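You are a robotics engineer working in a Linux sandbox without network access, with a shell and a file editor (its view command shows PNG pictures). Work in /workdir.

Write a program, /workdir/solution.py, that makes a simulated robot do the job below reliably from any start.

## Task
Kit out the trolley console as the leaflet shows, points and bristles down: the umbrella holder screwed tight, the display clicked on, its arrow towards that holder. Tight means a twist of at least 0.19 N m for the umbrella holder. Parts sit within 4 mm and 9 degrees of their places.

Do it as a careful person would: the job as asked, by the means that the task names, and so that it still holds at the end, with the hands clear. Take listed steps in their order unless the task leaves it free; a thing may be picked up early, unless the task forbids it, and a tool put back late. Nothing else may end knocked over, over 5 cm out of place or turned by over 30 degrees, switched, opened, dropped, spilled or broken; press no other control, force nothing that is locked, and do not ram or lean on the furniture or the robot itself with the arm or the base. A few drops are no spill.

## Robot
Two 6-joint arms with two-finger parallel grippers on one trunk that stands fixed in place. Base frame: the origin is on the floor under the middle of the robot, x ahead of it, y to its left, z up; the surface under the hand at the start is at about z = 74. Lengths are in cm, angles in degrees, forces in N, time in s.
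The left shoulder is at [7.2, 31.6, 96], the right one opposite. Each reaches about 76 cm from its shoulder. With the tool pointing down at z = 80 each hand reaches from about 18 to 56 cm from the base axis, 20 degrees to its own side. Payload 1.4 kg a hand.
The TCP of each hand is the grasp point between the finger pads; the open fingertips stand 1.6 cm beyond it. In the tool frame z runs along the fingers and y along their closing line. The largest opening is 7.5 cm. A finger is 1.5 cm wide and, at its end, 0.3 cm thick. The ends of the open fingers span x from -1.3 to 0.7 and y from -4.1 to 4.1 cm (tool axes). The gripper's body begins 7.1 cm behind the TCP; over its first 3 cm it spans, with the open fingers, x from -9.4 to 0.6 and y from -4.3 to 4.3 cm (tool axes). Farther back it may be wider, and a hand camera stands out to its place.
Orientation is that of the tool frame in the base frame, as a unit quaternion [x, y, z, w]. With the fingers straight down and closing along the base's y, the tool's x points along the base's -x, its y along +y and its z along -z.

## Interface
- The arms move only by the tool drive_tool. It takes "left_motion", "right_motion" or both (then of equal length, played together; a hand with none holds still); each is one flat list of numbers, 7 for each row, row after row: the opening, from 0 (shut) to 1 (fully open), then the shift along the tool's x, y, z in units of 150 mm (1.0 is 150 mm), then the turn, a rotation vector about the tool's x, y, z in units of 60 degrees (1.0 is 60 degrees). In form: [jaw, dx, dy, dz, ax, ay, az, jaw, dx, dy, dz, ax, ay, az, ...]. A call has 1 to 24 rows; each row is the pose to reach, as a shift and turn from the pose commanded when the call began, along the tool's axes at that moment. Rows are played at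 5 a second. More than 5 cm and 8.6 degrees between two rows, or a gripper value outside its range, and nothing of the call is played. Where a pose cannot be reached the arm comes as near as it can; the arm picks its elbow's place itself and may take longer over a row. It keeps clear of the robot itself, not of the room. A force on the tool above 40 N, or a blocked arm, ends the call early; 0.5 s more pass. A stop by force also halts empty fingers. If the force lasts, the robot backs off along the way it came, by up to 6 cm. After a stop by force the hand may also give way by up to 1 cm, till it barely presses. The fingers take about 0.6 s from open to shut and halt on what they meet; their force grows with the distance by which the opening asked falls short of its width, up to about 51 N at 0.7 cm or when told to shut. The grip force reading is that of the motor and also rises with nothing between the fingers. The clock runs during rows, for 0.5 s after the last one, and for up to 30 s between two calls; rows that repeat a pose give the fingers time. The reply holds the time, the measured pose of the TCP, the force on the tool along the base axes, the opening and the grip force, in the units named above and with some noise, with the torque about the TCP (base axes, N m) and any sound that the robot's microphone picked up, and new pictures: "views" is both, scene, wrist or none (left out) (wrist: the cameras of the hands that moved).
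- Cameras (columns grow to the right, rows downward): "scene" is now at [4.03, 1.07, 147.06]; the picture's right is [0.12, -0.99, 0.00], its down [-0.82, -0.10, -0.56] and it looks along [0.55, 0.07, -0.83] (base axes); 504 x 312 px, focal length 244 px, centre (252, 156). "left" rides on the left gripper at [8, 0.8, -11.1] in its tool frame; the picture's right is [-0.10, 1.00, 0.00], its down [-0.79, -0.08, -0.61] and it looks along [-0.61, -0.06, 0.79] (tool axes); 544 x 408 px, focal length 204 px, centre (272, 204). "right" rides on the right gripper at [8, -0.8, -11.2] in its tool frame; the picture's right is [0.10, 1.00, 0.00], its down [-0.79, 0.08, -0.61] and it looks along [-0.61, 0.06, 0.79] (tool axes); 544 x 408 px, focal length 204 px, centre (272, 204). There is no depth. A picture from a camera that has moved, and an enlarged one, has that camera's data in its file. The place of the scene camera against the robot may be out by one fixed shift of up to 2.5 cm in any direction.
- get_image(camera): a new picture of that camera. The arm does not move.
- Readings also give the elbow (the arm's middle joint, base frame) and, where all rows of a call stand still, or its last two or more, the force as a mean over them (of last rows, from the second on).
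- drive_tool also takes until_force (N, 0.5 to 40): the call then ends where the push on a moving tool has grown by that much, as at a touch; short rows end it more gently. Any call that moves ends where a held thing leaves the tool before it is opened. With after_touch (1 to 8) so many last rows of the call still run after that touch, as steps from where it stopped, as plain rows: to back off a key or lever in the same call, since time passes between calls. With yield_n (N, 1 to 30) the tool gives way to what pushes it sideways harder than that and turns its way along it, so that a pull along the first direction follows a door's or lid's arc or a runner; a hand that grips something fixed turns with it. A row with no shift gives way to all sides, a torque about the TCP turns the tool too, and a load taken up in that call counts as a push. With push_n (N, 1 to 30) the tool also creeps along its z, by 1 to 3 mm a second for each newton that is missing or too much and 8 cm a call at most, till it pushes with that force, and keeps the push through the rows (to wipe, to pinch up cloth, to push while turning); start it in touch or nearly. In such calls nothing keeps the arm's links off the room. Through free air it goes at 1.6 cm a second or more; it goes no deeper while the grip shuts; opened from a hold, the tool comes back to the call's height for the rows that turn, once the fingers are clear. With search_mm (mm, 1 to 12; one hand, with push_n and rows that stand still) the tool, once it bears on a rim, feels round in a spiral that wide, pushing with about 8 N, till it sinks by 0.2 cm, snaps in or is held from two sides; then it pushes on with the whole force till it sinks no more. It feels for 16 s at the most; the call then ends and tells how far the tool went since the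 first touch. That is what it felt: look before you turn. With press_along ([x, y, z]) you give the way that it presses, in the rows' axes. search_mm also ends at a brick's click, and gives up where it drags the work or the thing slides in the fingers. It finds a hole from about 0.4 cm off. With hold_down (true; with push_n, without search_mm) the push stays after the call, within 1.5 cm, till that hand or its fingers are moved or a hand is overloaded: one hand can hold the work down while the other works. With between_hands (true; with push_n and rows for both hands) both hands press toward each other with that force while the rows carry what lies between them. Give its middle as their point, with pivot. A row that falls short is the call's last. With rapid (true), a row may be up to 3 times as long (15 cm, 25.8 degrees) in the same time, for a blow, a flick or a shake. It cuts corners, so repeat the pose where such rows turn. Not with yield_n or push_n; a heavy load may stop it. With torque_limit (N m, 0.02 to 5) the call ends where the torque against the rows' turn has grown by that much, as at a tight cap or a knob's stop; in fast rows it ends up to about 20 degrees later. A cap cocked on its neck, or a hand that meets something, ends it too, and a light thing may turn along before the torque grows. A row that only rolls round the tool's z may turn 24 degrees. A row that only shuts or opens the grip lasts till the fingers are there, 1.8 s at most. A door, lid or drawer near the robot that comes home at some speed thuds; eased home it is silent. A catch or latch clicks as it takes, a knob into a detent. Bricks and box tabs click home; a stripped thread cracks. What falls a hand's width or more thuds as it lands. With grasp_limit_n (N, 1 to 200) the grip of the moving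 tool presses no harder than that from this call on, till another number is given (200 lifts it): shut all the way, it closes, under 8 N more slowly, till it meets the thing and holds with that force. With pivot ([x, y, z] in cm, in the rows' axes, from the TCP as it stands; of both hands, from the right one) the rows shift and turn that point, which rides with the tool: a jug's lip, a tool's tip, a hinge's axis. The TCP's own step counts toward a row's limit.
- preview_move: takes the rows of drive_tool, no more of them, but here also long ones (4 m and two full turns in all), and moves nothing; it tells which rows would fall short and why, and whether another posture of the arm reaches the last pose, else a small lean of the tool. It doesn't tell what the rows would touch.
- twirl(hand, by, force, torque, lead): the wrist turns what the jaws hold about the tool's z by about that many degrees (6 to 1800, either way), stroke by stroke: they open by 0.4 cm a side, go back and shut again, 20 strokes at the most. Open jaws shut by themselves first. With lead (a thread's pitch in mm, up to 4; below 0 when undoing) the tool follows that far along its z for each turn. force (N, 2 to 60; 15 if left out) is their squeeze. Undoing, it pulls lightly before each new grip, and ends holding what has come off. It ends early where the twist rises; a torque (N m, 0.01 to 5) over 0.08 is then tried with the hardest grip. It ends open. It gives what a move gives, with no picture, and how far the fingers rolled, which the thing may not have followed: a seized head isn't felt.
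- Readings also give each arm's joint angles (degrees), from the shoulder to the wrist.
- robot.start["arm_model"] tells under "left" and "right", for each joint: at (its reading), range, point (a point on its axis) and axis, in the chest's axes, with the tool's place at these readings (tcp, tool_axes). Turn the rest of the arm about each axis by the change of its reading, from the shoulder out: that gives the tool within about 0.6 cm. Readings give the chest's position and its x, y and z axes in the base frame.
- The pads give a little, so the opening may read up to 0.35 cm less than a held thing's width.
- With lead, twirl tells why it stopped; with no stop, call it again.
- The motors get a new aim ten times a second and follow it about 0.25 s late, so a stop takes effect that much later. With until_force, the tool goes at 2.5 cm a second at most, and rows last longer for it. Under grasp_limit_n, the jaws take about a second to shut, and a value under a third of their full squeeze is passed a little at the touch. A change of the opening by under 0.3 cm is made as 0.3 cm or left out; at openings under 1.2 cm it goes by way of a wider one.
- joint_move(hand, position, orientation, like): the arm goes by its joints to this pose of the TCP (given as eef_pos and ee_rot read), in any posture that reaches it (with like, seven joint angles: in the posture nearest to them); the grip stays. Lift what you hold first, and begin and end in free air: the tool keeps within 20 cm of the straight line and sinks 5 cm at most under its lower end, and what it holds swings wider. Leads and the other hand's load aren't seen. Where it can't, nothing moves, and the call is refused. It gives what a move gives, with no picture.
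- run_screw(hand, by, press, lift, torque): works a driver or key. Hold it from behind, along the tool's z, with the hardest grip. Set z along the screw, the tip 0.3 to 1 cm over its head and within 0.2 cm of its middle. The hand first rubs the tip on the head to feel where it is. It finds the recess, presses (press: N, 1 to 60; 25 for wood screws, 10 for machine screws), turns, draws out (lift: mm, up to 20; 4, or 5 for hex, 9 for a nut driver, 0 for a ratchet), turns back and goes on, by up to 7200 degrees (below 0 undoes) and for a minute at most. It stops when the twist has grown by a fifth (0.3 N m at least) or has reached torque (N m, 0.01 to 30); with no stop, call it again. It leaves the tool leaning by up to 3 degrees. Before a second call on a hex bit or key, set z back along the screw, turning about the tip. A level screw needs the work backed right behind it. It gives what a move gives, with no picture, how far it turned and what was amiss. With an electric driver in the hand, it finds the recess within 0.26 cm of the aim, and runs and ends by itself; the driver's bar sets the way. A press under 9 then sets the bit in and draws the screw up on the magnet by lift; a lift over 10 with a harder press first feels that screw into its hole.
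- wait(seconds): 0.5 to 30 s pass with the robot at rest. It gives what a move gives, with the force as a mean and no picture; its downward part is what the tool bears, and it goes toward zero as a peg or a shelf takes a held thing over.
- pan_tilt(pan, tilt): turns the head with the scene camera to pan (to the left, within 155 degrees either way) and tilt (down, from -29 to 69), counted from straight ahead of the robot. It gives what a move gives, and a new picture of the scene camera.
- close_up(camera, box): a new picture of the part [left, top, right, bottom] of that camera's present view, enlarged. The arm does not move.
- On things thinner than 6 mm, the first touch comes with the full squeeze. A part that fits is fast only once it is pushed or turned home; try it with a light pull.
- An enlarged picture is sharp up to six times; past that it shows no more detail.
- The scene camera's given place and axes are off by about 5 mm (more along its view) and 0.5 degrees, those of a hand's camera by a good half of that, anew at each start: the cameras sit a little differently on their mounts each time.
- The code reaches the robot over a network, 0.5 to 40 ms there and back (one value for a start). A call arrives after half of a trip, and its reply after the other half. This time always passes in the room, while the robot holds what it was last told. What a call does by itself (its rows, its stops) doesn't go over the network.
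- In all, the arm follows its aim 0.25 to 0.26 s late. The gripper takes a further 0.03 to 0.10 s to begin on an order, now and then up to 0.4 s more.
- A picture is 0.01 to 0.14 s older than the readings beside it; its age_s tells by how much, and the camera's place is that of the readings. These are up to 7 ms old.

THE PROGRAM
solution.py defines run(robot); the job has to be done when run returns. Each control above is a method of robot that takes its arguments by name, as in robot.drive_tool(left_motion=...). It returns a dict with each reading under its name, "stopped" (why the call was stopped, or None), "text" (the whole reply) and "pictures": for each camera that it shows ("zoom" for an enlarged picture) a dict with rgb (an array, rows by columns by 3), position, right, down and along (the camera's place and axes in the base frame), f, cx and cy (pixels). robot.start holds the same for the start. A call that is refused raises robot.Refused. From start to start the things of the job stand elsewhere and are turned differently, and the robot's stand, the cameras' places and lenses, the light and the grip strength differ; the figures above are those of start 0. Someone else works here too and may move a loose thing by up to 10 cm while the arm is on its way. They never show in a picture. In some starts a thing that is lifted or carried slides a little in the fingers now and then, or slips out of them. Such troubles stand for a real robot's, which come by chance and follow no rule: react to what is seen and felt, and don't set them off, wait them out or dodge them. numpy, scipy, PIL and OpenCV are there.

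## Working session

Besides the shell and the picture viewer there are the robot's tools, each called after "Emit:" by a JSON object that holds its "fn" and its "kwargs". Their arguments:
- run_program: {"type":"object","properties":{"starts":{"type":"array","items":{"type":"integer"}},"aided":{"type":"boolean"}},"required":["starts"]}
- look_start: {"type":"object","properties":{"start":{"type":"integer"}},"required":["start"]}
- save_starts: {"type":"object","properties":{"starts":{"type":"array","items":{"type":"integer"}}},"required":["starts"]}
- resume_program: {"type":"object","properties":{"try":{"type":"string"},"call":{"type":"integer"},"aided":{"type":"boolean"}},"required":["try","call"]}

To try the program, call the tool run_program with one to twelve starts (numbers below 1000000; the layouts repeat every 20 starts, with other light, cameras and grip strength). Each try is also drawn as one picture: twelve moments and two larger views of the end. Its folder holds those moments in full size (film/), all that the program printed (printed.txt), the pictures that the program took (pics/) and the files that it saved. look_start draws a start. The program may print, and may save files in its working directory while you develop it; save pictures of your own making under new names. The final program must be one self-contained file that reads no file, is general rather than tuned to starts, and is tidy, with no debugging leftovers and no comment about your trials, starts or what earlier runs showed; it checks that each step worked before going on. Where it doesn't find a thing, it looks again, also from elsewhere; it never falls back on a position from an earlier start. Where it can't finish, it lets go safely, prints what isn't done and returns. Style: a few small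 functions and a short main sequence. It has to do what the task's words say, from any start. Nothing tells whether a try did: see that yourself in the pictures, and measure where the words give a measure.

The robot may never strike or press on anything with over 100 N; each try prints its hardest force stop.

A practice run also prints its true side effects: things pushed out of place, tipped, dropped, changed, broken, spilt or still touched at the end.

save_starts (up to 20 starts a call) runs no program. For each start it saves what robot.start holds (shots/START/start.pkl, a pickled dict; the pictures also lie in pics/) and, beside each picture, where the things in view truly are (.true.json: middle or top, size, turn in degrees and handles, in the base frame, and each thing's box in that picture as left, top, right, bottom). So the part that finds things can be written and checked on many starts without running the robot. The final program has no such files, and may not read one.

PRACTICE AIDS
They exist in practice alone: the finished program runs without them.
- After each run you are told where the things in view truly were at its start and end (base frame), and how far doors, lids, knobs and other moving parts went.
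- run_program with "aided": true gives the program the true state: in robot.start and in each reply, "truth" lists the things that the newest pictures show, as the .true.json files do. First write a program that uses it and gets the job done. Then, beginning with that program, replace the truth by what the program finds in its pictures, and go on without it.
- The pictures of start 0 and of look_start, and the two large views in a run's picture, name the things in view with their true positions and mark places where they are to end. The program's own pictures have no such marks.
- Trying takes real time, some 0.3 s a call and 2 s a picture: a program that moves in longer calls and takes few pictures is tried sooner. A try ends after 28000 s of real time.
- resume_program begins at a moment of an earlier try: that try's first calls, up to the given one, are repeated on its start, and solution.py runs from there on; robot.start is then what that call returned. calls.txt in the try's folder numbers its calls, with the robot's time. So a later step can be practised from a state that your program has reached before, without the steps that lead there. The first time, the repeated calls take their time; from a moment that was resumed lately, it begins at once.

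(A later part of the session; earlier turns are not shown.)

Emit:
{"fn": "run_program", "kwargs": {"starts": [103,80,81,82,84,86,87,90,91,94,97,99], "aided": true}}

```text
start 103: the program ran to its end; ended at 1068 s after 888 calls; force stops 0; side effects: none; picture: runs/038_start103/film.png
truly, at the start (base frame, cm): trolley console middle [64.1, -7.3, 76.4], turned -162.0 degrees; match ball middle [61.0, 12.2, 78.0], turned 172.0 degrees; match ball middle [62.7, 24.5, 78.0], turned -138.0 degrees; match ball middle [61.9, 18.3, 78.0], turned -88.0 degrees; long tee middle [46.1, 27.1, 77.9], turned -98.0 degrees; long tee middle [44.9, 18.4, 77.9], turned -98.0 degrees; long tee middle [44.3, 14.0, 77.9], turned -98.0 degrees; long tee middle [49.9, 22.1, 77.9], turned -98.0 degrees; short tee middle [45.5, 22.7, 77.1], turned -98.0 degrees; short tee middle [50.5, 26.5, 77.1], turned -98.0 degrees; score pencil middle [49.3, 17.9, 78.9], turned -98.0 degrees; marker pen middle [48.8, 13.4, 79.2], turned -98.0 degrees; marker chip middle [54.5, 14.8, 76.4], turned -98.0 degrees; marker chip middle [55.7, 23.7, 76.4], turned -98.0 degrees; pitch fork middle [47.4, -31.9, 78.2], turned -81.0 degrees; groove cleaner middle [48.1, -36.9, 78.9], turned -81.0 degrees
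truly, at the end (base frame, cm): trolley console middle [48.6, -4.4, 76.4], turned -95.0 degrees; match ball middle [44.0, 6.1, 78.1], turned -121.0 degrees; match ball middle [49.4, 5.7, 78.1], turned -105.0 degrees; match ball middle [54.9, 5.3, 78.1], turned -116.0 degrees; long tee middle [42.3, -1.2, 78.3], turned -170.0 degrees; long tee middle [42.1, -4.0, 78.3], turned -170.0 degrees; long tee middle [41.8, -6.8, 78.3], turned -170.0 degrees; long tee middle [42.5, 1.7, 78.3], turned -20.0 degrees; short tee middle [41.3, -12.4, 77.5], turned -94.0 degrees; short tee middle [41.6, -9.6, 77.5], turned -169.0 degrees; score pencil middle [50.2, 1.0, 79.3], turned -95.0 degrees; marker pen middle [54.0, 0.6, 79.6], turned -125.0 degrees; marker chip middle [45.9, -0.3, 78.0], turned -95.0 degrees; marker chip middle [45.5, -6.3, 78.0], turned -95.0 degrees; pitch fork middle [41.6, -15.1, 78.6], turned 84.0 degrees; groove cleaner middle [45.2, -11.4, 79.4], turned 61.0 degrees

start 80: the program ran to its end; ended at 1094 s after 857 calls; force stops 0; side effects: none; picture: runs/038_start80/film.png
truly, at the start (base frame, cm): trolley console middle [54.5, 10.0, 76.4], turned -90.0 degrees; match ball middle [55.8, 34.0, 78.0], turned -166.0 degrees; match ball middle [52.8, 46.1, 78.0], turned -116.0 degrees; match ball middle [54.3, 40.0, 78.0], turned -66.0 degrees; short tee middle [40.8, 43.5, 77.1], turned -76.0 degrees; score pencil middle [42.8, 35.0, 78.9], turned -76.0 degrees; marker pen middle [43.9, 30.7, 79.2], turned -76.0 degrees; marker chip middle [48.7, 34.1, 76.4], turned -76.0 degrees; marker chip middle [46.6, 42.9, 76.4], turned -76.0 degrees; pitch fork middle [39.9, -20.0, 78.2], turned -62.0 degrees; groove cleaner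 middle [42.2, -24.5, 78.9], turned -62.0 degrees; laser finder middle [50.7, -15.8, 81.5], turned -62.0 degrees; score card middle [60.6, -19.3, 79.9], turned -62.0 degrees; distance display middle [45.8, -29.4, 77.2], turned -62.0 degrees; umbrella holder middle [52.3, -26.0, 81.1], turned -62.0 degrees; gear block middle [50.2, -20.9, 75.2], turned -62.0 degrees
truly, at the end (base frame, cm): trolley console middle [38.1, 2.7, 76.4], turned -93.0 degrees; match ball middle [33.2, 13.1, 78.1], turned -138.0 degrees; match ball middle [38.5, 12.9, 78.1], turned -103.0 degrees; match ball middle [44.1, 12.7, 78.1], turned -23.0 degrees; long tee middle [31.6, 5.6, 78.3], turned 25.0 degrees; long tee middle [31.5, 2.9, 78.3], turned 25.0 degrees; long tee middle [31.3, 0.2, 78.3], turned -124.0 degrees; long tee middle [31.8, 8.5, 78.3], turned 25.0 degrees; short tee middle [31.1, -5.5, 77.5], turned -77.0 degrees; short tee middle [31.2, -2.7, 77.5], turned -138.0 degrees; score pencil middle [39.6, 8.2, 79.3], turned 27.0 degrees; marker pen middle [43.3, 7.9, 79.6], turned -78.0 degrees; marker chip middle [35.3, 6.8, 78.0], turned -93.0 degrees; marker chip middle [34.9, 0.8, 78.0], turned -92.0 degrees; pitch fork middle [31.6, -8.2, 78.6], turned 89.0 degrees; groove cleaner middle [34.9, -4.4, 79.4], turned -136.0 degrees

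start 81: the program ran to its end; ended at 1138 s after 907 calls; force stops 0; side effects: none; picture: runs/038_start81/film.png
truly, at the start (base frame, cm): trolley console middle [59.0, 1.9, 76.4], turned -156.0 degrees; match ball middle [61.3, 26.7, 78.0], turned 177.0 degrees; match ball middle [61.9, 39.1, 78.0], turned -133.0 degrees; match ball middle [61.6, 32.9, 78.0], turned -83.0 degrees; long tee middle [45.1, 40.2, 77.9], turned -93.0 degrees; long tee middle [44.7, 31.4, 77.9], turned -93.0 degrees; long tee middle [44.5, 27.0, 77.9], turned -93.0 degrees; long tee middle [49.4, 35.6, 77.9], turned -93.0 degrees; short tee middle [44.9, 35.8, 77.1], turned -93.0 degrees; short tee middle [49.6, 40.0, 77.1], turned -93.0 degrees; score pencil middle [49.2, 31.3, 78.9], turned -93.0 degrees; marker pen middle [49.0, 26.8, 79.2], turned -93.0 degrees; marker chip middle [55.0, 37.7, 76.4], turned -93.0 degrees; pitch fork middle [45.6, -22.3, 78.2], turned -88.0 degrees; groove cleaner middle [45.7, -27.3, 78.9], turned -88.0 degrees; laser finder middle [57.2, -23.1, 81.5], turned -88.0 degrees
truly, at the end (base frame, cm): trolley console middle [42.8, -2.9, 76.4], turned -95.0 degrees; match ball middle [38.4, 7.7, 78.1], turned -125.0 degrees; match ball middle [43.7, 7.2, 78.1], turned -105.0 degrees; match ball middle [49.1, 6.9, 78.1], turned 146.0 degrees; long tee middle [36.5, 0.4, 78.3], turned 23.0 degrees; long tee middle [36.2, -2.4, 78.3], turned 23.0 degrees; long tee middle [36.0, -5.3, 78.3], turned -127.0 degrees; long tee middle [36.8, 3.1, 78.3], turned 23.0 degrees; short tee middle [35.5, -10.8, 77.5], turned -80.0 degrees; short tee middle [35.7, -8.1, 77.5], turned 70.0 degrees; score pencil middle [44.4, 2.3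, 79.2], turned 24.0 degrees; marker pen middle [48.3, 2.1, 79.6], turned -80.0 degrees; marker chip middle [40.2, 1.2, 78.0], turned -95.0 degrees; marker chip middle [39.6, -4.7, 78.0], turned -95.0 degrees; pitch fork middle [35.8, -13.5, 78.6], turned 83.0 degrees; groove cleaner middle [39.4, -9.9, 79.4], turned 13.0 degrees

start 82: the program ran to its end; ended at 963 s after 786 calls; force stops 0; side effects: none; picture: runs/038_start82/film.png
truly, at the start (base frame, cm): trolley console middle [44.1, 2.0, 76.4], turned 9.0 degrees; match ball middle [49.2, 19.9, 78.0], turned 176.0 degrees; match ball middle [50.1, 32.3, 78.0], turned -134.0 degrees; match ball middle [49.6, 26.1, 78.0], turned -84.0 degrees; long tee middle [33.3, 34.0, 77.9], turned -94.0 degrees; long tee middle [32.7, 25.2, 77.9], turned -94.0 degrees; long tee middle [32.4, 20.8, 77.9], turned -94.0 degrees; long tee middle [37.5, 29.2, 77.9], turned -94.0 degrees; short tee middle [33.0, 29.6, 77.1], turned -94.0 degrees; short tee middle [37.8, 33.6, 77.1], turned -94.0 degrees; score pencil middle [37.1, 24.9, 78.9], turned -94.0 degrees; marker pen middle [36.9, 20.5, 79.2], turned -94.0 degrees; marker chip middle [42.5, 22.2, 76.4], turned -94.0 degrees; marker chip middle [43.2, 31.2, 76.4], turned -94.0 degrees; pitch fork middle [38.6, -20.1, 78.2], turned -113.0 degrees; groove cleaner middle [36.6, -24.6, 78.9], turned -113.0 degrees
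truly, at the end (base frame, cm): trolley console middle [41.1, -0.2, 76.4], turned -95.0 degrees; match ball middle [36.5, 10.5, 78.1], turned 145.0 degrees; match ball middle [41.9, 10.0, 78.1], turned -165.0 degrees; match ball middle [47.4, 9.5, 78.1], turned -175.0 degrees; long tee middle [34.8, 3.1, 78.3], turned -50.0 degrees; long tee middle [34.6, 0.2, 78.3], turned -50.0 degrees; long tee middle [34.3, -2.6, 78.3], turned 160.0 degrees; long tee middle [34.9, 5.8, 78.3], turned -51.0 degrees; short tee middle [33.9, -8.1, 77.5], turned -170.0 degrees; short tee middle [34.1, -5.3, 77.5], turned -125.0 degrees; score pencil middle [42.7, 5.2, 79.3], turned -50.0 degrees; marker pen middle [46.5, 4.9, 79.6], turned -155.0 degrees; marker chip middle [38.4, 4.0, 78.0], turned -96.0 degrees; marker chip middle [38.0, -2.0, 78.0], turned -94.0 degrees; pitch fork middle [34.2, -10.9, 78.6], turned -97.0 degrees; groove cleaner middle [37.7, -7.1, 79.4], turned -124.0 degrees

start 84: the program ran to its end; ended at 1101 s after 964 calls; force stops 0; side effects: none; picture: runs/038_start84/film.png
truly, at the start (base frame, cm): trolley console middle [60.4, -5.0, 76.4], turned -166.0 degrees; match ball middle [64.7, 14.8, 78.0], turned -178.0 degrees; match ball middle [64.3, 27.2, 78.0], turned -128.0 degrees; match ball middle [64.5, 21.0, 78.0], turned -78.0 degrees; long tee middle [47.5, 27.0, 77.9], turned -88.0 degrees; long tee middle [47.8, 18.2, 77.9], turned -88.0 degrees; long tee middle [48.0, 13.8, 77.9], turned -88.0 degrees; long tee middle [52.1, 22.8, 77.9], turned -88.0 degrees; short tee middle [47.6, 22.6, 77.1], turned -88.0 degrees; short tee middle [52.0, 27.2, 77.1], turned -88.0 degrees; score pencil middle [52.2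, 18.5, 78.9], turned -88.0 degrees; marker pen middle [52.5, 14.0, 79.2], turned -88.0 degrees; marker chip middle [57.9, 16.4, 76.4], turned -88.0 degrees; marker chip middle [57.5, 25.4, 76.4], turned -88.0 degrees; pitch fork middle [38.3, -25.4, 78.2], turned -89.0 degrees; groove cleaner middle [38.3, -30.4, 78.9], turned -89.0 degrees
truly, at the end (base frame, cm): trolley console middle [43.8, -5.2, 76.4], turned -95.0 degrees; match ball middle [39.2, 5.4, 78.1], turned 174.0 degrees; match ball middle [44.6, 5.0, 78.1], turned -104.0 degrees; match ball middle [49.9, 4.5, 78.1], turned -159.0 degrees; long tee middle [37.4, -2.0, 78.3], turned -20.0 degrees; long tee middle [37.2, -4.8, 78.3], turned -170.0 degrees; long tee middle [37.0, -7.5, 78.3], turned -169.0 degrees; long tee middle [37.7, 0.8, 78.3], turned -20.0 degrees; short tee middle [36.5, -13.1, 77.5], turned -80.0 degrees; short tee middle [36.8, -10.3, 77.5], turned -110.0 degrees; score pencil middle [45.5, 0.1, 79.3], turned -169.0 degrees; marker pen middle [49.2, -0.1, 79.6], turned -125.0 degrees; marker chip middle [41.1, -1.0, 78.0], turned -95.0 degrees; marker chip middle [40.6, -7.0, 78.0], turned -94.0 degrees; pitch fork middle [36.8, -15.8, 78.6], turned 85.0 degrees; groove cleaner middle [40.4, -12.2, 79.4], turned -37.0 degrees

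start 86: the program ran to its end; ended at 1134 s after 909 calls; force stops 0; side effects: none; picture: runs/038_start86/film.png
truly, at the start (base frame, cm): trolley console middle [64.2, -3.8, 76.4], turned 95.0 degrees; match ball middle [53.9, 19.6, 78.0], turned 147.0 degrees; match ball middle [60.6, 30.0, 78.0], turned -163.0 degrees; match ball middle [57.2, 24.8, 78.0], turned -113.0 degrees; long tee middle [46.7, 39.5, 77.9], turned -123.0 degrees; long tee middle [42.0, 32.1, 77.9], turned -123.0 degrees; long tee middle [39.6, 28.4, 77.9], turned -123.0 degrees; short tee middle [50.5, 37.0, 77.1], turned -123.0 degrees; score pencil middle [45.7, 29.8, 78.9], turned -123.0 degrees; marker pen middle [43.3, 25.9, 79.2], turned -123.0 degrees; marker chip middle [49.1, 24.8, 76.4], turned -123.0 degrees; marker chip middle [54.0, 32.3, 76.4], turned -123.0 degrees; pitch fork middle [56.2, -24.5, 78.2], turned -108.0 degrees; groove cleaner middle [54.6, -29.2, 78.9], turned -108.0 degrees; laser finder middle [66.8, -29.2, 81.5], turned -108.0 degrees; score card middle [71.2, -38.7, 79.9], turned -108.0 degrees
truly, at the end (base frame, cm): trolley console middle [43.3, -3.9, 76.4], turned -93.0 degrees; match ball middle [38.4, 6.5, 78.1], turned 117.0 degrees; match ball middle [43.8, 6.2, 78.1], turned -178.0 degrees; match ball middle [49.3, 6.0, 78.1], turned 131.0 degrees; long tee middle [36.8, -1.0, 78.3], turned 127.0 degrees; long tee middle [36.7, -3.6, 78.3], turned -78.0 degrees; long tee middle [36.6, -6.5, 78.3], turned 148.0 degrees; long tee middle [37.0, 1.9, 78.3], turned -78.0 degrees; short tee middle [36.3, -12.1, 77.5], turned 102.0 degrees; short tee middle [36.5, -9.3, 77.5], turned 73.0 degrees; score pencil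 middle [44.7, 1.6, 79.3], turned -78.0 degrees; marker pen middle [48.6, 1.3, 79.6], turned -168.0 degrees; marker chip middle [40.5, -0.1, 78.0], turned 87.0 degrees; marker chip middle [40.3, -6.1, 78.0], turned 87.0 degrees; pitch fork middle [36.8, -14.8, 78.6], turned -93.0 degrees; groove cleaner middle [40.1, -11.0, 79.4], turned -123.0 degrees

start 87: the program ran to its end; ended at 1119 s after 878 calls; force stops 0; side effects: none; picture: runs/038_start87/film.png
truly, at the start (base frame, cm): trolley console middle [60.7, -6.3, 76.4], turned 104.0 degrees; match ball middle [56.9, 17.0, 78.0], turned 180.0 degrees; match ball middle [57.0, 29.4, 78.0], turned -130.0 degrees; match ball middle [57.0, 23.2, 78.0], turned -80.0 degrees; long tee middle [40.2, 29.8, 77.9], turned -90.0 degrees; long tee middle [40.1, 21.0, 77.9], turned -90.0 degrees; long tee middle [40.1, 16.6, 77.9], turned -90.0 degrees; long tee middle [44.7, 25.4, 77.9], turned -90.0 degrees; short tee middle [40.2, 25.4, 77.1], turned -90.0 degrees; short tee middle [44.7, 29.8, 77.1], turned -90.0 degrees; score pencil middle [44.6, 21.1, 78.9], turned -90.0 degrees; marker pen middle [44.6, 16.6, 79.2], turned -90.0 degrees; marker chip middle [50.1, 18.8, 76.4], turned -90.0 degrees; marker chip middle [50.2, 27.8, 76.4], turned -90.0 degrees; pitch fork middle [54.0, -29.7, 78.2], turned -115.0 degrees; groove cleaner middle [51.8, -34.2, 78.9], turned -115.0 degrees
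truly, at the end (base frame, cm): trolley console middle [42.9, -3.0, 76.4], turned -96.0 degrees; match ball middle [38.7, 7.7, 78.1], turned -96.0 degrees; match ball middle [44.0, 7.1, 78.1], turned -61.0 degrees; match ball middle [49.3, 6.7, 78.1], turned -25.0 degrees; long tee middle [36.7, 0.3, 78.3], turned -111.0 degrees; long tee middle [36.4, -2.5, 78.3], turned -111.0 degrees; long tee middle [36.0, -5.1, 78.3], turned -81.0 degrees; long tee middle [37.0, 3.1, 78.3], turned -111.0 degrees; short tee middle [35.5, -10.8, 77.5], turned -81.0 degrees; short tee middle [35.8, -8.0, 77.5], turned -127.0 degrees; score pencil middle [44.6, 2.4, 79.3], turned -111.0 degrees; marker pen middle [48.5, 1.9, 79.6], turned 144.0 degrees; marker chip middle [40.4, 1.2, 78.0], turned -96.0 degrees; marker chip middle [39.7, -4.8, 78.0], turned -95.0 degrees; pitch fork middle [35.7, -13.6, 78.6], turned -97.0 degrees; groove cleaner middle [39.4, -9.9, 79.4], turned 10.0 degrees

start 90: the program ran to its end; ended at 1088 s after 871 calls; force stops 0; side effects: none; picture: runs/038_start90/film.png
truly, at the start (base frame, cm): trolley console middle [58.0, -0.3, 76.4], turned 158.0 degrees; match ball middle [63.8, 26.2, 78.0], turned -160.0 degrees; match ball middle [59.7, 37.8, 78.0], turned -110.0 degrees; match ball middle [61.8, 32.0, 78.0], turned -60.0 degrees; long tee middle [43.7, 32.6, 77.9], turned -70.0 degrees; long tee middle [46.7, 24.3, 77.9], turned -70.0 degrees; long tee middle [48.1, 20.1, 77.9], turned -70.0 degrees; long tee middle [49.4, 29.9, 77.9], turned -70.0 degrees; short tee middle [45.2, 28.4, 77.1], turned -70.0 degrees; short tee middle [48.0, 34.1, 77.1], turned -70.0 degrees; score pencil middle [50.8, 25.9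, 78.9], turned -70.0 degrees; marker pen middle [52.4, 21.7, 79.2], turned -70.0 degrees; marker chip middle [53.8, 34.0, 76.4], turned -70.0 degrees; pitch fork middle [51.4, -28.2, 78.2], turned -80.0 degrees; groove cleaner middle [52.2, -33.1, 78.9], turned -80.0 degrees; score card middle [71.4, -33.7, 79.9], turned -80.0 degrees
truly, at the end (base frame, cm): trolley console middle [43.1, -3.7, 76.4], turned -94.0 degrees; match ball middle [38.6, 6.8, 78.1], turned -154.0 degrees; match ball middle [43.9, 6.5, 78.1], turned -104.0 degrees; match ball middle [49.3, 6.0, 78.1], turned -137.0 degrees; long tee middle [36.7, -0.6, 78.3], turned -20.0 degrees; long tee middle [36.6, -3.3, 78.3], turned -155.0 degrees; long tee middle [36.3, -6.1, 78.3], turned -155.0 degrees; long tee middle [37.0, 2.2, 78.3], turned -80.0 degrees; short tee middle [35.9, -11.7, 77.5], turned -79.0 degrees; short tee middle [36.1, -8.9, 77.5], turned 71.0 degrees; score pencil middle [44.7, 1.6, 79.3], turned -154.0 degrees; marker pen middle [48.5, 1.4, 79.6], turned -110.0 degrees; marker chip middle [40.5, 0.4, 78.0], turned -95.0 degrees; marker chip middle [40.0, -5.6, 78.0], turned -93.0 degrees; pitch fork middle [36.2, -14.5, 78.6], turned 85.0 degrees; groove cleaner middle [39.8, -10.7, 79.4], turned 99.0 degrees

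start 91: the program ran to its end; ended at 1125 s after 881 calls; force stops 0; side effects: none; picture: runs/038_start91/film.png
truly, at the start (base frame, cm): trolley console middle [54.4, 10.5, 76.4], turned 52.0 degrees; match ball middle [60.9, 34.0, 78.0], turned -175.0 degrees; match ball middle [59.7, 46.4, 78.0], turned -125.0 degrees; match ball middle [60.3, 40.2, 78.0], turned -75.0 degrees; long tee middle [43.0, 45.2, 77.9], turned -85.0 degrees; long tee middle [43.8, 36.5, 77.9], turned -85.0 degrees; long tee middle [44.2, 32.1, 77.9], turned -85.0 degrees; long tee middle [47.8, 41.3, 77.9], turned -85.0 degrees; short tee middle [43.4, 40.8, 77.1], turned -85.0 degrees; short tee middle [47.4, 45.6, 77.1], turned -85.0 degrees; score pencil middle [48.2, 37.0, 78.9], turned -85.0 degrees; marker pen middle [48.7, 32.5, 79.2], turned -85.0 degrees; marker chip middle [53.9, 35.2, 76.4], turned -85.0 degrees; marker chip middle [53.1, 44.1, 76.4], turned -85.0 degrees; pitch fork middle [54.9, -16.2, 78.2], turned -86.0 degrees; groove cleaner middle [55.2, -21.2, 78.9], turned -86.0 degrees
truly, at the end (base frame, cm): trolley console middle [42.0, -3.0, 76.4], turned -94.0 degrees; match ball middle [37.4, 7.7, 78.1], turned 145.0 degrees; match ball middle [42.7, 7.2, 78.1], turned -164.0 degrees; match ball middle [48.0, 6.8, 78.1], turned 156.0 degrees; long tee middle [35.6, 0.2, 78.3], turned -92.0 degrees; long tee middle [35.5, -2.6, 78.3], turned -93.0 degrees; long tee middle [35.3, -5.4, 78.3], turned -79.0 degrees; long tee middle [35.9, 3.0, 78.3], turned -93.0 degrees; short tee middle [34.9, -11.0, 77.5], turned 101.0 degrees; short tee middle [35.1, -8.2, 77.5], turned 71.0 degrees; score pencil middle [43.7, 2.4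, 79.3], turned -94.0 degrees; marker pen middle [47.3, 2.2, 79.6], turned 146.0 degrees; marker chip middle [39.4, 1.2, 78.0], turned -94.0 degrees; marker chip middle [38.9, -4.8, 78.0], turned -94.0 degrees; pitch fork middle [35.4, -13.8, 78.6], turned -95.0 degrees; groove cleaner middle [38.7, -10.0, 79.4], turned 34.0 degrees

start 94: the program ran to its end; ended at 1061 s after 894 calls; force stops 0; side effects: none; picture: runs/038_start94/film.png
truly, at the start (base frame, cm): trolley console middle [49.6, -18.5, 76.4], turned -169.0 degrees; match ball middle [56.7, 4.8, 78.0], turned 154.0 degrees; match ball middle [62.1, 15.9, 78.0], turned -156.0 degrees; match ball middle [59.4, 10.4, 78.0], turned -106.0 degrees; long tee middle [47.1, 23.6, 77.9], turned -116.0 degrees; long tee middle [43.3, 15.6, 77.9], turned -116.0 degrees; long tee middle [41.4, 11.7, 77.9], turned -116.0 degrees; long tee middle [49.3, 17.7, 77.9], turned -116.0 degrees; short tee middle [45.2, 19.6, 77.1], turned -116.0 degrees; short tee middle [51.2, 21.6, 77.1], turned -116.0 degrees; score pencil middle [47.3, 13.8, 78.9], turned -116.0 degrees; marker pen middle [45.5, 9.7, 79.2], turned -116.0 degrees; marker chip middle [51.4, 9.3, 76.4], turned -116.0 degrees; marker chip middle [55.2, 17.4, 76.4], turned -116.0 degrees; pitch fork middle [36.3, -38.0, 78.2], turned -94.0 degrees; groove cleaner middle [35.9, -42.9, 78.9], turned -94.0 degrees
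truly, at the end (base frame, cm): trolley console middle [39.3, -9.4, 76.4], turned -102.0 degrees; match ball middle [36.1, 1.6, 78.1], turned 180.0 degrees; match ball middle [41.4, 0.6, 78.1], turned -142.0 degrees; match ball middle [46.7, -0.7, 78.1], turned 176.0 degrees; long tee middle [33.5, -5.3, 78.3], turned -46.0 degrees; long tee middle [32.8, -8.0, 78.3], turned -51.0 degrees; long tee middle [32.3, -10.9, 78.3], turned -141.0 degrees; long tee middle [34.0, -2.6, 78.3], turned -6.0 degrees; short tee middle [31.1, -16.3, 77.5], turned -87.0 degrees; short tee middle [31.7, -13.6, 77.5], turned 49.0 degrees; score pencil middle [41.5, -5.2, 78.0], turned -122.0 degrees; marker pen middle [45.3, -5.1, 79.6], turned -91.0 degrees; marker chip middle [37.3, -4.9, 78.0], turned -102.0 degrees; marker chip middle [35.9, -11.0, 78.0], turned 78.0 degrees; pitch fork middle [31.0, -19.1, 78.6], turned 78.0 degrees; groove cleaner middle [35.0, -15.8, 79.4], turned -12.0 degrees

start 97: the program ran to its end; ended at 1026 s after 829 calls; force stops 0; side effects: none; picture: runs/038_start97/film.png
truly, at the start (base frame, cm): trolley console middle [49.5, 0.1, 76.4], turned 0.0 degrees; match ball middle [47.6, 16.5, 78.0], turned -179.0 degrees; match ball middle [47.4, 28.9, 78.0], turned -129.0 degrees; match ball middle [47.5, 22.7, 78.0], turned -79.0 degrees; long tee middle [30.6, 29.1, 77.9], turned -89.0 degrees; long tee middle [30.8, 20.3, 77.9], turned -89.0 degrees; long tee middle [30.9, 15.9, 77.9], turned -89.0 degrees; long tee middle [35.2, 24.7, 77.9], turned -89.0 degrees; short tee middle [30.7, 24.7, 77.1], turned -89.0 degrees; short tee middle [35.1, 29.1, 77.1], turned -89.0 degrees; score pencil middle [35.2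, 20.4, 78.9], turned -89.0 degrees; marker pen middle [35.4, 15.9, 79.2], turned -89.0 degrees; marker chip middle [40.8, 18.2, 76.4], turned -89.0 degrees; marker chip middle [40.7, 27.2, 76.4], turned -89.0 degrees; pitch fork middle [36.5, -26.5, 78.2], turned -111.0 degrees; groove cleaner middle [34.6, -31.2, 78.9], turned -111.0 degrees
truly, at the end (base frame, cm): trolley console middle [41.6, -3.3, 76.4], turned -96.0 degrees; match ball middle [37.3, 7.3, 78.1], turned -126.0 degrees; match ball middle [42.7, 6.7, 78.1], turned -76.0 degrees; match ball middle [48.0, 6.1, 78.1], turned -51.0 degrees; long tee middle [35.4, 0.1, 78.3], turned 40.0 degrees; long tee middle [35.0, -2.8, 78.3], turned 40.0 degrees; long tee middle [34.8, -5.5, 78.3], turned -111.0 degrees; long tee middle [35.6, 2.8, 78.3], turned 40.0 degrees; short tee middle [34.3, -11.1, 77.5], turned -81.0 degrees; short tee middle [34.5, -8.3, 77.5], turned -126.0 degrees; score pencil middle [43.4, 2.0, 79.3], turned -111.0 degrees; marker pen middle [47.1, 1.7, 79.6], turned -65.0 degrees; marker chip middle [39.0, 0.9, 78.0], turned -96.0 degrees; marker chip middle [38.4, -5.1, 78.0], turned -96.0 degrees; pitch fork middle [34.6, -13.9, 78.6], turned -95.0 degrees; groove cleaner middle [38.1, -10.2, 79.4], turned -96.0 degrees

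start 99: the program ran to its end; ended at 1100 s after 869 calls; force stops 0; side effects: none; picture: runs/038_start99/film.png
truly, at the start (base frame, cm): trolley console middle [57.4, -6.3, 76.4], turned -168.0 degrees; match ball middle [59.6, 17.7, 78.0], turned 167.0 degrees; match ball middle [62.5, 29.7, 78.0], turned -143.0 degrees; match ball middle [61.1, 23.7, 78.0], turned -93.0 degrees; long tee middle [46.2, 34.0, 77.9], turned -103.0 degrees; long tee middle [44.2, 25.5, 77.9], turned -103.0 degrees; long tee middle [43.2, 21.2, 77.9], turned -103.0 degrees; long tee middle [49.6, 28.7, 77.9], turned -103.0 degrees; short tee middle [45.2, 29.7, 77.1], turned -103.0 degrees; short tee middle [50.6, 33.0, 77.1], turned -103.0 degrees; score pencil middle [48.5, 24.5, 78.9], turned -103.0 degrees; marker pen middle [47.6, 20.1, 79.2], turned -103.0 degrees; marker chip middle [53.4, 21.0, 76.4], turned -103.0 degrees; marker chip middle [55.5, 29.7, 76.4], turned -103.0 degrees; pitch fork middle [49.0, -26.1, 78.2], turned -96.0 degrees; groove cleaner middle [48.4, -31.1, 78.9], turned -96.0 degrees
truly, at the end (base frame, cm): trolley console middle [43.0, -3.5, 76.4], turned -94.0 degrees; match ball middle [38.4, 7.1, 78.1], turned 171.0 degrees; match ball middle [43.7, 6.7, 78.1], turned -134.0 degrees; match ball middle [49.0, 6.3, 78.1], turned 112.0 degrees; long tee middle [36.6, -0.4, 78.3], turned -52.0 degrees; long tee middle [36.3, -3.1, 78.3], turned -50.0 degrees; long tee middle [36.1, -5.9, 78.3], turned 160.0 degrees; long tee middle [36.9, 2.4, 78.3], turned -50.0 degrees; short tee middle [35.8, -11.5, 77.5], turned -79.0 degrees; short tee middle [36.0, -8.7, 77.5], turned 71.0 degrees; score pencil middle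 [44.5, 2.0, 79.2], turned -50.0 degrees; marker pen middle [48.4, 1.5, 79.6], turned -154.0 degrees; marker chip middle [40.3, 0.6, 78.0], turned -95.0 degrees; marker chip middle [39.9, -5.4, 78.0], turned -94.0 degrees; pitch fork middle [36.1, -14.2, 78.6], turned 85.0 degrees; groove cleaner middle [39.6, -10.5, 79.4], turned -136.0 degrees
```

```bash
cd /workdir; N=7 W=130 ./sm 038 | grep -v VERDICT | head -50; grep -E "Not done" runs/038_*/printed.txt;  N=60 W=110 X='route|\] look|refind' ./pt 94 "score pencil" 038
```

```text
## 038_start103 pecks 1 1 1 1 1 1 1 1 1 1 1 1 1 1 1 1 1 1 1 1snap 1slid real 1376
## 038_start80 pecks 1 1 1 1 1 2 1 1 1 1 1 1 1 1 1 1 1 1 1 1snap 4slid real 1353
## 038_start81 pecks 1 1 1 1 1 4 1 1 1 1 1 1 1 1 1 1 1 1 1 1snap 2slid real 1424
## 038_start82 pecks 1 1 1 1 1 1 1 1 1 1 1 1 1 1 1 1 1 1 1 1snap 0slid real 1227
## 038_start84 pecks 1 0 1 1 1 1 1 1 1 1 1 1 1 1 1 1 1 1 1 1 1snap 0slid real 1390
display call 1 [49] TEXT 206 heard: thud | stopped in row 8 (right hand): the held thing left the tool; the commanded pose is now the measured one
display call 1 [49] Trouble: the arm was stopped on its way
display call 1 [60] Trouble: the display is out of reach
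display call 1 [60] Trouble: the display is out of reach
display call 1 [60] Trouble: the display is out of reach
display call 1 [60] Trouble: the display is out of reach
display call 1 [60] Trouble: the display is out of reach
## 038_start86 pecks 1 1 1 1 1 6 1 1 1 1 1 1 1 1 1 1 1 1 1 1snap 0slid real 1390
## 038_start87 pecks 1 1 1 1 1 3 1 1 1 1 1 1 1 1 1 1 1 1 1 1snap 1slid real 1370
## 038_start90 pecks 1 1 1 1 1 2 1 1 1 1 1 1 1 1 1 1 1 1 1 1snap 2slid real 1373
## 038_start91 pecks 1 1 1 1 1 1 1 1 1 1 1 1 1 1 1 1 1 1 1 1snap 4slid real 1394
## 038_start94 pecks 1 1 1 1 1 1 1 1 1 1 1 1 1 1 1 1 1 1 1 0 1snap 2slid real 1375
score pencil c [162] Trouble: the score pencil is not where it was
score pencil c [162] TRUTH score pencil [41.3, -5.5, 78.0] -119.00 90
score pencil c [173] Trouble: the score pencil is out of reach
score pencil c [173] Trouble: the score pencil is out of reach
score pencil c [173] Trouble: the score pencil is out of reach
score pencil c [173] Trouble: the score pencil is out of reach
score pencil c [173] Trouble: the score pencil is out of reach
## 038_start97 pecks 1 1 1 1 1 9 1 1 1 1 1 1 1 1 1 1 1 1 1 1snap 0slid real 1289
## 038_start99 pecks 1 1 1 1 1 2 1 1 1 1 1 1 1 1 1 1 1 1 1 1snap 2slid real 1351
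runs/038_start94/printed.txt:Not done: score pencil
===== score pencil call 384 clock 571.50
score pencil heading 45 lean 15.00 merit 127.39 0 3.50
 [149] waiting score pencil .77 39 [. . -. -.43 .19 .01]
 reach 2.60 [-.1 .02 -.17 -.13 -.1 -.23] [-5.8 2.5 .]
 reach 0 [.01 .06 -.06 .03 -.24 -.37] [-6.3 2.3 .5]
gripped .59 57.20
 [152] score pencil .63 95 [.04 .04 -. -.19 .2 .03]
lifted .59 [.6 -.6 -2.2] [-.05 .01 -.26]
hover 31.06 [-44.01 52.3 61.21 54.36 -8.45 -30.73]
 SLID .68 .76 [-.22 .01 .39 .02 .71 -.04]
 [155] score pencil .76 84 [-.22 .01 .39 .02 .71 -.04]
 SLID .77 .85 [-.21 -. .39 .1 .83 -.04]
 [157] score pencil .85 83 [-.21 -. .39 .1 .83 -.04]
 peck 0 [. .]
 step [-.11 .02 -.11 . .44 .04] .44 [2.1 -1.9 1.]
 step [-.08 .08 -.38 .01 .27 .14] .30 [1.4 -1.4 1.4]
 step [-.11 -.07 -.67 .02 .28 .03] .29 [2.6 -2.1 3.2]
 step [-.13 -.03 -.74 . .44 .04] .34 [-3. 3.7 1.]
 step [-.18 .02 -.85 .11 .21 .03] .24 [1.6 -1.2 14.1]
 step [-.24 -.08 -.92 .1 -.01 -.36] 2.32 [.9 -1.5 15.3]
 step [-.24 -.08 -1.01 .19 -.08 -.35] 2.58 [-1.9 1.9 18.3]
 step [-.29 .04 -1.07 .04 -.1 -.38] 2.65 [-.2 .1 22.6]
 step [-.29 .1 -1.17 .2 -.08 -.36] 2.68 [-2.4 2.2 25.]
 step [-.36 .17 -1.42 .34 .09 -.32] 2.58 [-3.6 2. 25.1]
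 step [-.14 .27 -1.63 .63 -.29 -.34] 3.05 [-.1 .6 27.5]
 step [-.07 .34 -1.88 .86 -.36 -.21] 3.21 [-1.7 1.3 27.4]
 step [.27 .58 -2.07 1.18 -.9 -.24] 3.84 [-1.9 1.5 27.6]
 step [1.23 1.38 -2.19 2.7 -2.32 -.04] 5.88 [1. 1.3 25.5]
 [159] seated score pencil .28 78 [-.02 .01 .09 -.58 -1.51 -.]
 [160] raised score pencil .26 86 [-.02 . .02 -.39 -1.38 .01]
 [161] raised score pencil .24 121 [. -.02 -.2 .92 3.76 -.03]
 [162] raised score pencil .21 131 [.01 .02 .08 .19 4.15 -.04]
Trouble: the score pencil is not where it was
 TRUTH score pencil [41.3, -5.5, 78.0] -119.00 90
 [163] seated score pencil .23 50 [-. -.01 -.06 .58 -.34 .01]
 [164] raised score pencil .18 54 [.01 -. -.04 .61 .86 .01]
 [165] raised score pencil .14 66 [.01 . .01 -.17 .95 -.01]
 [166] raised score pencil .15 67 [.01 -. -.04 1.68 1.91 -.02]
 [167] confirm score pencil .10 61 [.01 -.02 .02 .19 .16 .]
 [168] confirm score pencil .73 116 [-.04 -.06 -. .12 .03 .88]
 [169] confirm score pencil .70 108 [-.02 -.04 -. .18 .04 1.23]
 [170] confirm score pencil .55 74 [.04 .04 . -.02 . .19]
 [171] confirm score pencil .24 106 [. -.01 . .02 .03 -1.19]
 [172] confirm score pencil .46 82 [-.02 .05 -. .08 -.01 -1.29]
 [173] confirm score pencil .52 115 [.01 .03 -. .06 -.07 1.83]
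 sought .73 [41.15 -5.54 77.95] [.87 -.49 -.]
score pencil heading 0 lean 50.00 merit -1.00 0 3.50
score pencil heading 0 lean 50.00 merit -1.00 0 0
score pencil heading 0 lean 50.00 merit -1.00 2 0
score pencil heading 0 lean 50.00 merit -1.00 4 0
Trouble: the score pencil is out of reach
score pencil heading 0 lean 50.00 merit -1.00 0 3.50
score pencil heading 0 lean 50.00 merit -1.00 0 0
score pencil heading 0 lean 50.00 merit -1.00 2 0
score pencil heading 0 lean 50.00 merit -1.00 4 0
Trouble: the score pencil is out of reach
score pencil heading 0 lean 50.00 merit -1.00 0 3.50
score pencil heading 0 lean 50.00 merit -1.00 0 0
score pencil heading 0 lean 50.00 merit -1.00 2 0
score pencil heading 0 lean 50.00 merit -1.00 4 0
```

```bash
cd /workdir/runs/038_start94 && python3 - <<'E'
import cv2,numpy as np
ims=[cv2.imread(f) for f in 'f0152_0.jpg f0155_0.jpg f0157_0.jpg f0152_1.jpg f0155_1.jpg f0157_1.jpg'.split()]
a=np.hstack([i[130:760,330:760] for i in ims[:3]]);b=np.hstack([i[100:520,290:720] for i in ims[3:]])
cv2.imwrite('/tmp/a.jpg',np.vstack([a,b]))
E
cd ../..; cat src/d_vision.py
```

```text
# ---------------------------------------------------------------- fitting shapes to the edges in pictures

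def given_pose(picture):
    T = np.eye(4)
    axes = np.c_[picture["right"], picture["down"], picture["along"]]
    T[:3, :3], T[:3, 3] = Rotation.from_matrix(axes).as_matrix(), picture["position"]
    return T


class View:
    """A picture, with the pose that its camera is believed to have."""

    def __init__(self, picture, camera):
        self.rgb, self.camera, self.f = picture["rgb"], camera, picture["f"]
        self.centre = np.array([picture["cx"], picture["cy"]]) - 0.5
        self.size = np.array(self.rgb.shape[1::-1])
        self.tints, self.heed, self.slope_maps = tints(self.rgb), 1, {}

    def pixels(self, points):
        p = carry(inv(self.camera), points)
        return p[..., :2] / np.maximum(p[..., 2:], 1e-3) * self.f + self.centre

    def rays(self, pixels):
        return unit(np.c_[(pixels - self.centre) / self.f, np.ones(len(pixels))]) @ self.camera[:3, :3].T

    def shows(self, pixels, border=3):
        return ((pixels > border) & (pixels < self.size - 1 - border)).all(-1)

    def slopes(self, pixels, blur):
        """The change of the tints along the picture's columns and rows."""
        if blur not in self.slope_maps:
            soft = cv2.GaussianBlur(self.tints, (0, 0), blur)
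            scale = np.full_like(soft, 1.25 * np.hypot(blur, 1)) * self.heed
            scale[..., 0] /= cv2.GaussianBlur(soft[..., 0], (0, 0), 6 + 2 * blur)
            self.slope_maps[blur] = [cv2.Sobel(soft, -1, d, 1 - d, ksize=1) * scale for d in (1, 0)]
        pixels = np.clip(pixels, -9, 9999).astype(np.float32)
        return [cv2.remap(m, pixels, None, cv2.INTER_LINEAR) for m in self.slope_maps[blur]]

    def first_met(self, pixels, things):
        """The solid that each pixel shows, and its tint."""
        rays, nearest = self.rays(pixels), np.full(len(pixels), np.inf)
        met, tint = np.zeros(len(pixels), np.int64), np.tile(tints(TABLE_TOP), (len(pixels), 1))
        for thing in things:
            T = inv(thing.pose)
            eye, own_rays = (T @ self.camera)[:3, 3], rays @ T[:3, :3].T
            for solid in thing.solids:
                depth = solid.depth(eye, own_rays)
                nearer = depth < nearest
                nearest[nearer], met[nearer], tint[nearer] = depth[nearer], id(solid), solid.tint
        return met, tint

    def ignore(self, things):
        """Blind the view to the edges of things that are known."""
        met, tint = self.first_met(np.mgrid[:self.size[0], :self.size[1]].T.reshape(-1, 2), things)
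        met, hidden = met.reshape(*self.size[::-1], 1), np.isnan(tint[:, 0]).reshape(*self.size[::-1], 1)
        self.heed = (ndimage.maximum_filter(met, 5) == ndimage.minimum_filter(met, 5)) & ~hidden


class Edges:
    """The points at which a view should show edges of some things, and what lies on both sides."""

    def __init__(self, view, things, others, spacing=4.0):
        self.view = view
        found = []
        for number, thing in enumerate(things):
            T = thing.pose
            for solid in thing.solids:
                points, runs, outward = solid.outline((inv(T) @ view.camera)[:3, 3])
                pixels = view.pixels(carry(T, points))
                length = norm(view.pixels(carry(T, points + runs)) - pixels) * view.shows(pixels)
                keep = np.diff(np.floor(np.cumsum(length) / spacing + 0.5), prepend=0) > 0
                found.append((carry(T, points[keep]), outward[keep] @ T[:3, :3].T,
                              np.full(keep.sum(), id(solid)), np.full(keep.sum(), number)))
        points, outward, solid, owner = (np.concatenate(column) for column in zip(*found))
        normals, pixels, n = unit(outward @ view.camera[:3, :2]), view.pixels(points), len(points)
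        met, tint = view.first_met(np.vstack([pixels - 0.8 * normals, pixels + 2 * normals]), [*things, *others])
        change = np.c_[np.log(tint[n:, 0] / tint[:n, 0]), tint[n:, 1:] - tint[:n, 1:]]
        keep = (met[:n] == solid) & (norm(change) > 0.1)
        self.points, self.normals, self.owner, self.solid = points[keep], normals[keep], owner[keep], solid[keep]
        self.change = change[keep]

    def strength(self, pixels, blur):
        """How well the picture shows the expected edges at these pixels (any number of tries x edges)."""
        along_x, along_y = self.view.slopes(pixels, blur)
        normals, change = self.normals.astype(np.float32), self.change.astype(np.float32)
        slope = along_x * normals[:, :1] + along_y * normals[:, 1:]
        bright = slope[..., 0] * np.where(change[:, 0] < 0, -1, 1).astype(np.float32)
        bright = np.maximum(bright, -bright * np.clip(1.6 - 1.6 * abs(change[:, 0]), 0, 1))
        hue = change[:, 1:] / np.maximum(norm(change[:, 1:]), 0.4)[:, None]
        colour = slope[..., 1] * hue[:, 0] + slope[..., 2] * hue[:, 1]
        return np.maximum(np.hypot(bright, np.maximum(colour, 0)) + np.minimum(colour, 0), 0)

    def score(self, motions, blur):
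        """The share of the edges that is seen, for each of many motions of the things."""
        strength = self.strength(self.view.pixels(carry(motions, self.points)), blur)
        return (strength ** 2 / (strength ** 2 + 0.2 ** 2)).sum(1) / max(len(self.points), 1)

    def offsets(self, motion, reach):
        """How many pixels outward the likeliest edge lies from each point, and how clear it is."""
        steps = np.arange(-np.ceil(reach) - 1, np.ceil(reach) + 2)
        pixels = self.view.pixels(carry(motion, self.points)) + steps[:, None, None] * self.normals
        s = self.strength(pixels, 1.0 if reach < 12 else 2.0)
        peaks = np.where((s[1:-1] > s[:-2]) & (s[1:-1] >= s[2:]), s[1:-1], 0)
        clear = peaks ** 2 / (peaks ** 2 + 0.12 ** 2)
        best = (peaks / (peaks + 0.5) * np.exp(-(steps[1:-1, None] / reach) ** 2)).argmax(0)
        each = np.arange(len(best))
        before, at, after = s[best, each], s[best + 1, each], s[best + 2, each]
        between = np.clip((after - before) / np.maximum(2 * (2 * at - before - after), 1e-6), -0.5, 0.5)
        return steps[best + 1] + between, clear[best, each]

    def leverage(self, motion, frame):
        """By how many pixels each edge moves outward for a small step of the frame."""
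        points = carry(motion, self.points)
        p = carry(inv(self.view.camera), points)
        way = np.c_[self.normals, -(self.normals * p[:, :2]).sum(1) / p[:, 2]] * (self.view.f / p[:, 2:])
        way = way @ self.view.camera[:3, :3].T @ frame[:3, :3]
        return np.c_[way, np.cross(carry(inv(frame), points), way)]


class Fit:
    """The motion of some things, about a frame and within a spread, that lays their edges on the pictures' edges."""

    def __init__(self, views, things, others, frame, doubt):
        self.frame, self.trust = frame, inv(doubt)
        self.x, self.seen, self.count, self.doubt = np.zeros(6), 0.0, 0, doubt
        self.edges = self.edges_at(views, things, others, 6.0)
        if self.edges:
            reach = max(self.blur_of(e, doubt) for e in self.edges)
            results = [self.settle(x, min(2.5 * reach, 6 + reach / 2)) for x in self.guesses(doubt, reach)]
            self.x = max(results, key=lambda r: r[1] - 0.002 * r[0] @ self.trust @ r[0])[0]
            self.edges = self.edges_at(views, things, others, 3.0)
        if self.edges:
            self.x, self.seen, self.doubt = self.settle(self.x, 3)
            self.count = sum(len(e.points) for e in self.edges)

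    @property
    def motion(self):
        return self.frame @ step(self.x) @ inv(self.frame)

    def edges_at(self, views, things, others, spacing):
        moved = [Thing(t.name, t.solids, self.motion @ t.pose) for t in things]
        edges = [Edges(view, moved, others, spacing) for view in views]
        for e in edges:
            e.points = carry(inv(self.motion), e.points)
        return [e for e in edges if len(e.points) > 5]

    def blur_of(self, edges, doubt):
        J = edges.leverage(np.eye(4), self.frame)
        return np.sqrt(np.percentile((J @ doubt * J).sum(1), 75))

    def guesses(self, doubt, reach, tries=2500):
        """A few different steps from which to start."""
        if reach < 2.5:
            return [np.zeros(6)]
        xs = 1.2 * np.random.default_rng(0).standard_normal((tries, 6)) @ np.linalg.cholesky(doubt).T
        motions = np.tile(np.eye(4), (tries, 1, 1))
        motions[:, :3, :3], motions[:, :3, 3] = Rotation.from_rotvec(xs[:, 3:]).as_matrix(), xs[:, :3]
        motions = self.frame @ motions @ inv(self.frame)
        score = sum(e.score(motions, 2.0 if self.blur_of(e, doubt) < 12 else 4.0) * len(e.points) for e in self.edges)
        return [np.zeros(6), *xs[np.argsort(-score)[:5]]]

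    def settle(self, x, reach):
        """Gauss-Newton steps with a shrinking search; gives the step, the share of edges seen and the covariance."""
        for reach in [r for r in reach * 0.7 ** np.arange(12) if r > 2.5] + [2.5, 2, 2]:
            frame = self.frame @ step(x)
            motion = frame @ inv(self.frame)
            J = np.vstack([e.leverage(motion, frame) for e in self.edges])
            offset, clear = np.hstack([e.offsets(motion, reach) for e in self.edges])
            change = np.zeros(6)
            for width in (reach, reach / 2, reach / 3):
                weight = 0.5 * clear / (1 + ((offset - J @ change) / width) ** 2) ** 2 / width ** 2
                normal = J.T * weight @ J / 4 + self.trust
                change = np.linalg.solve(normal, J.T * weight @ offset / 4 - self.trust @ x)
            x = step_between(self.frame, frame @ step(change))
        self.agree = clear * np.exp(-((offset - J @ change) / 1.5) ** 2)
        return x, self.agree.mean(), inv(normal)[ WARN:0@0.018] global loadsave.cpp:275 findDecoder imread_('f0155_1.jpg'): can't open/read file: check file path/integrity
[ WARN:0@0.018] global loadsave.cpp:275 findDecoder imread_('f0157_1.jpg'): can't open/read file: check file path/integrity
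Traceback (most recent call last):
  File "<stdin>", line 3, in <module>
TypeError: 'NoneType' object is not subscriptable
```

View /tmp/a.jpg

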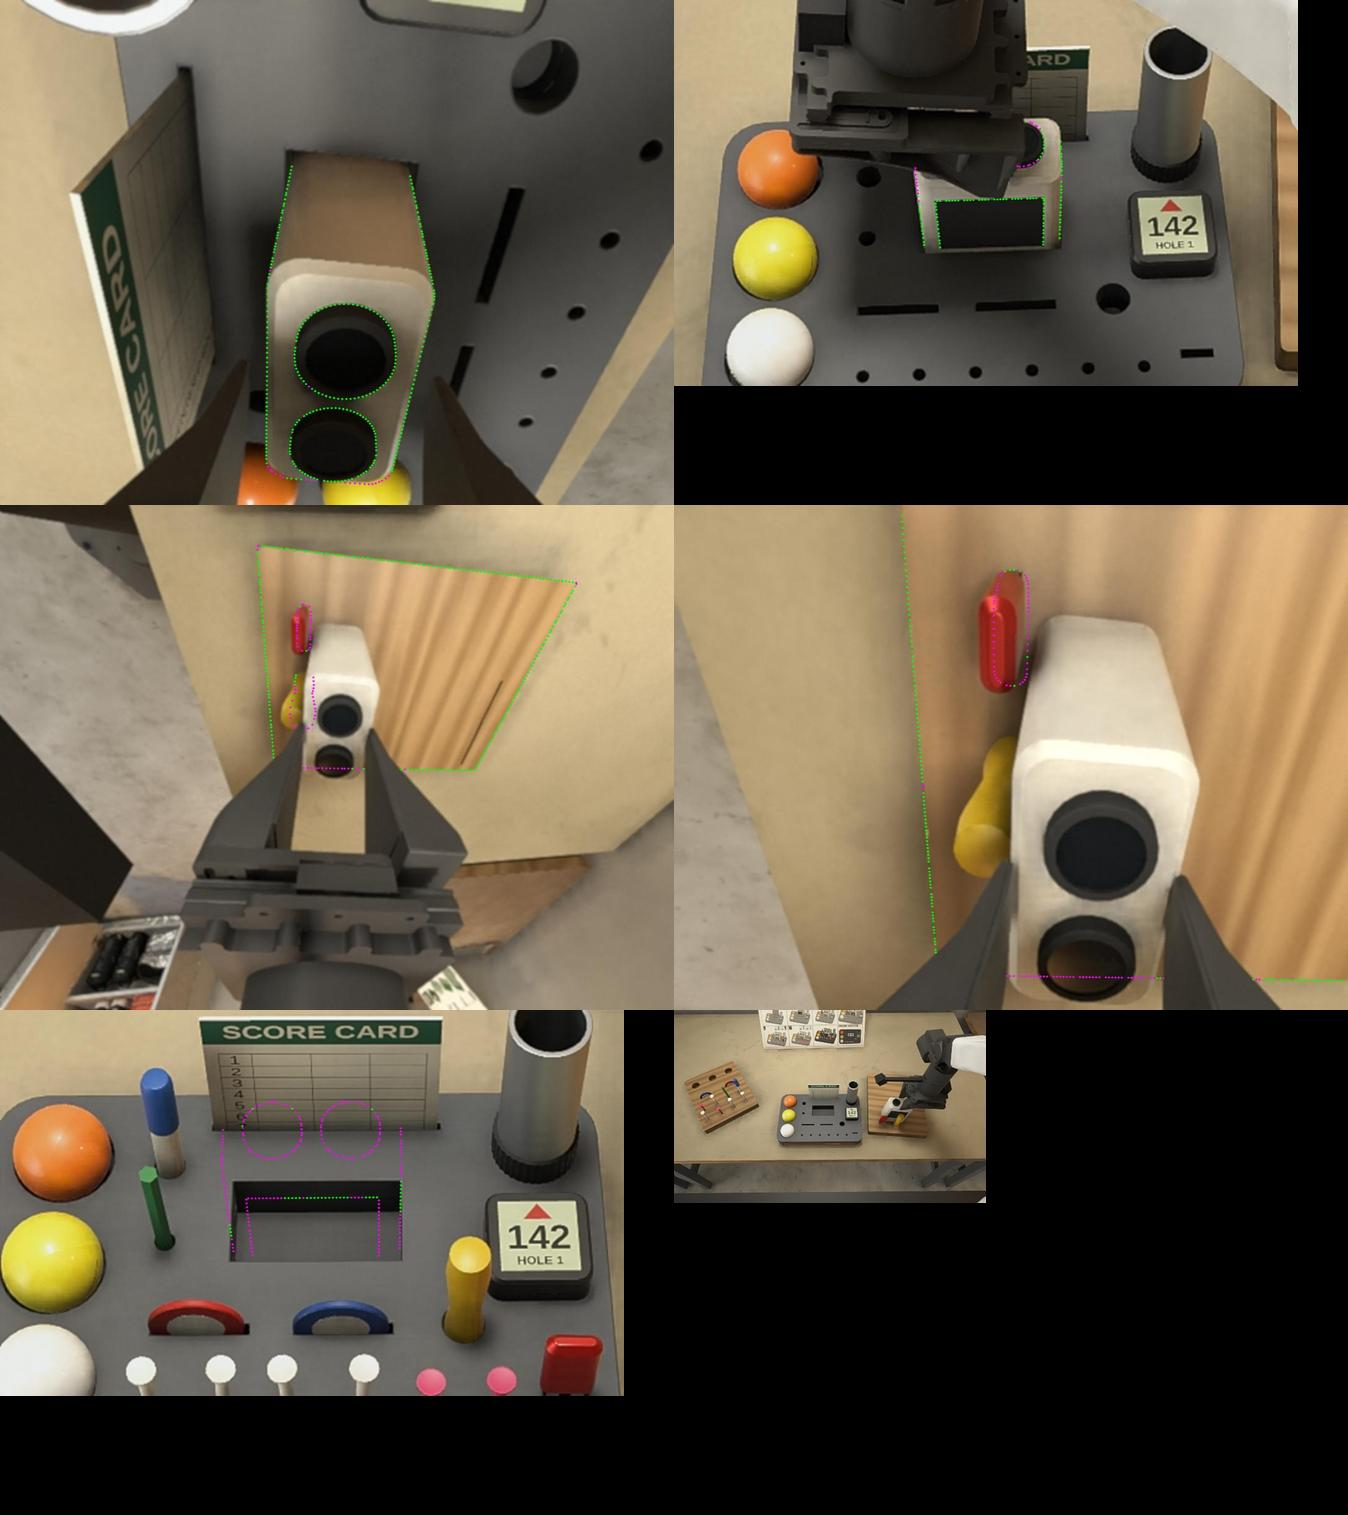

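```bash
cd /workdir/runs/038_start94 && python3 - <<'E'
import cv2,numpy as np
ims=[cv2.imread(f) for f in 'f0152_0.jpg f0155_0.jpg f0157_0.jpg'.split()]
a=np.hstack([i[200:816,380:720] for i in ims[:3]])
cv2.imwrite('/tmp/b.jpg',a)
E
```

```text
(no output)
```

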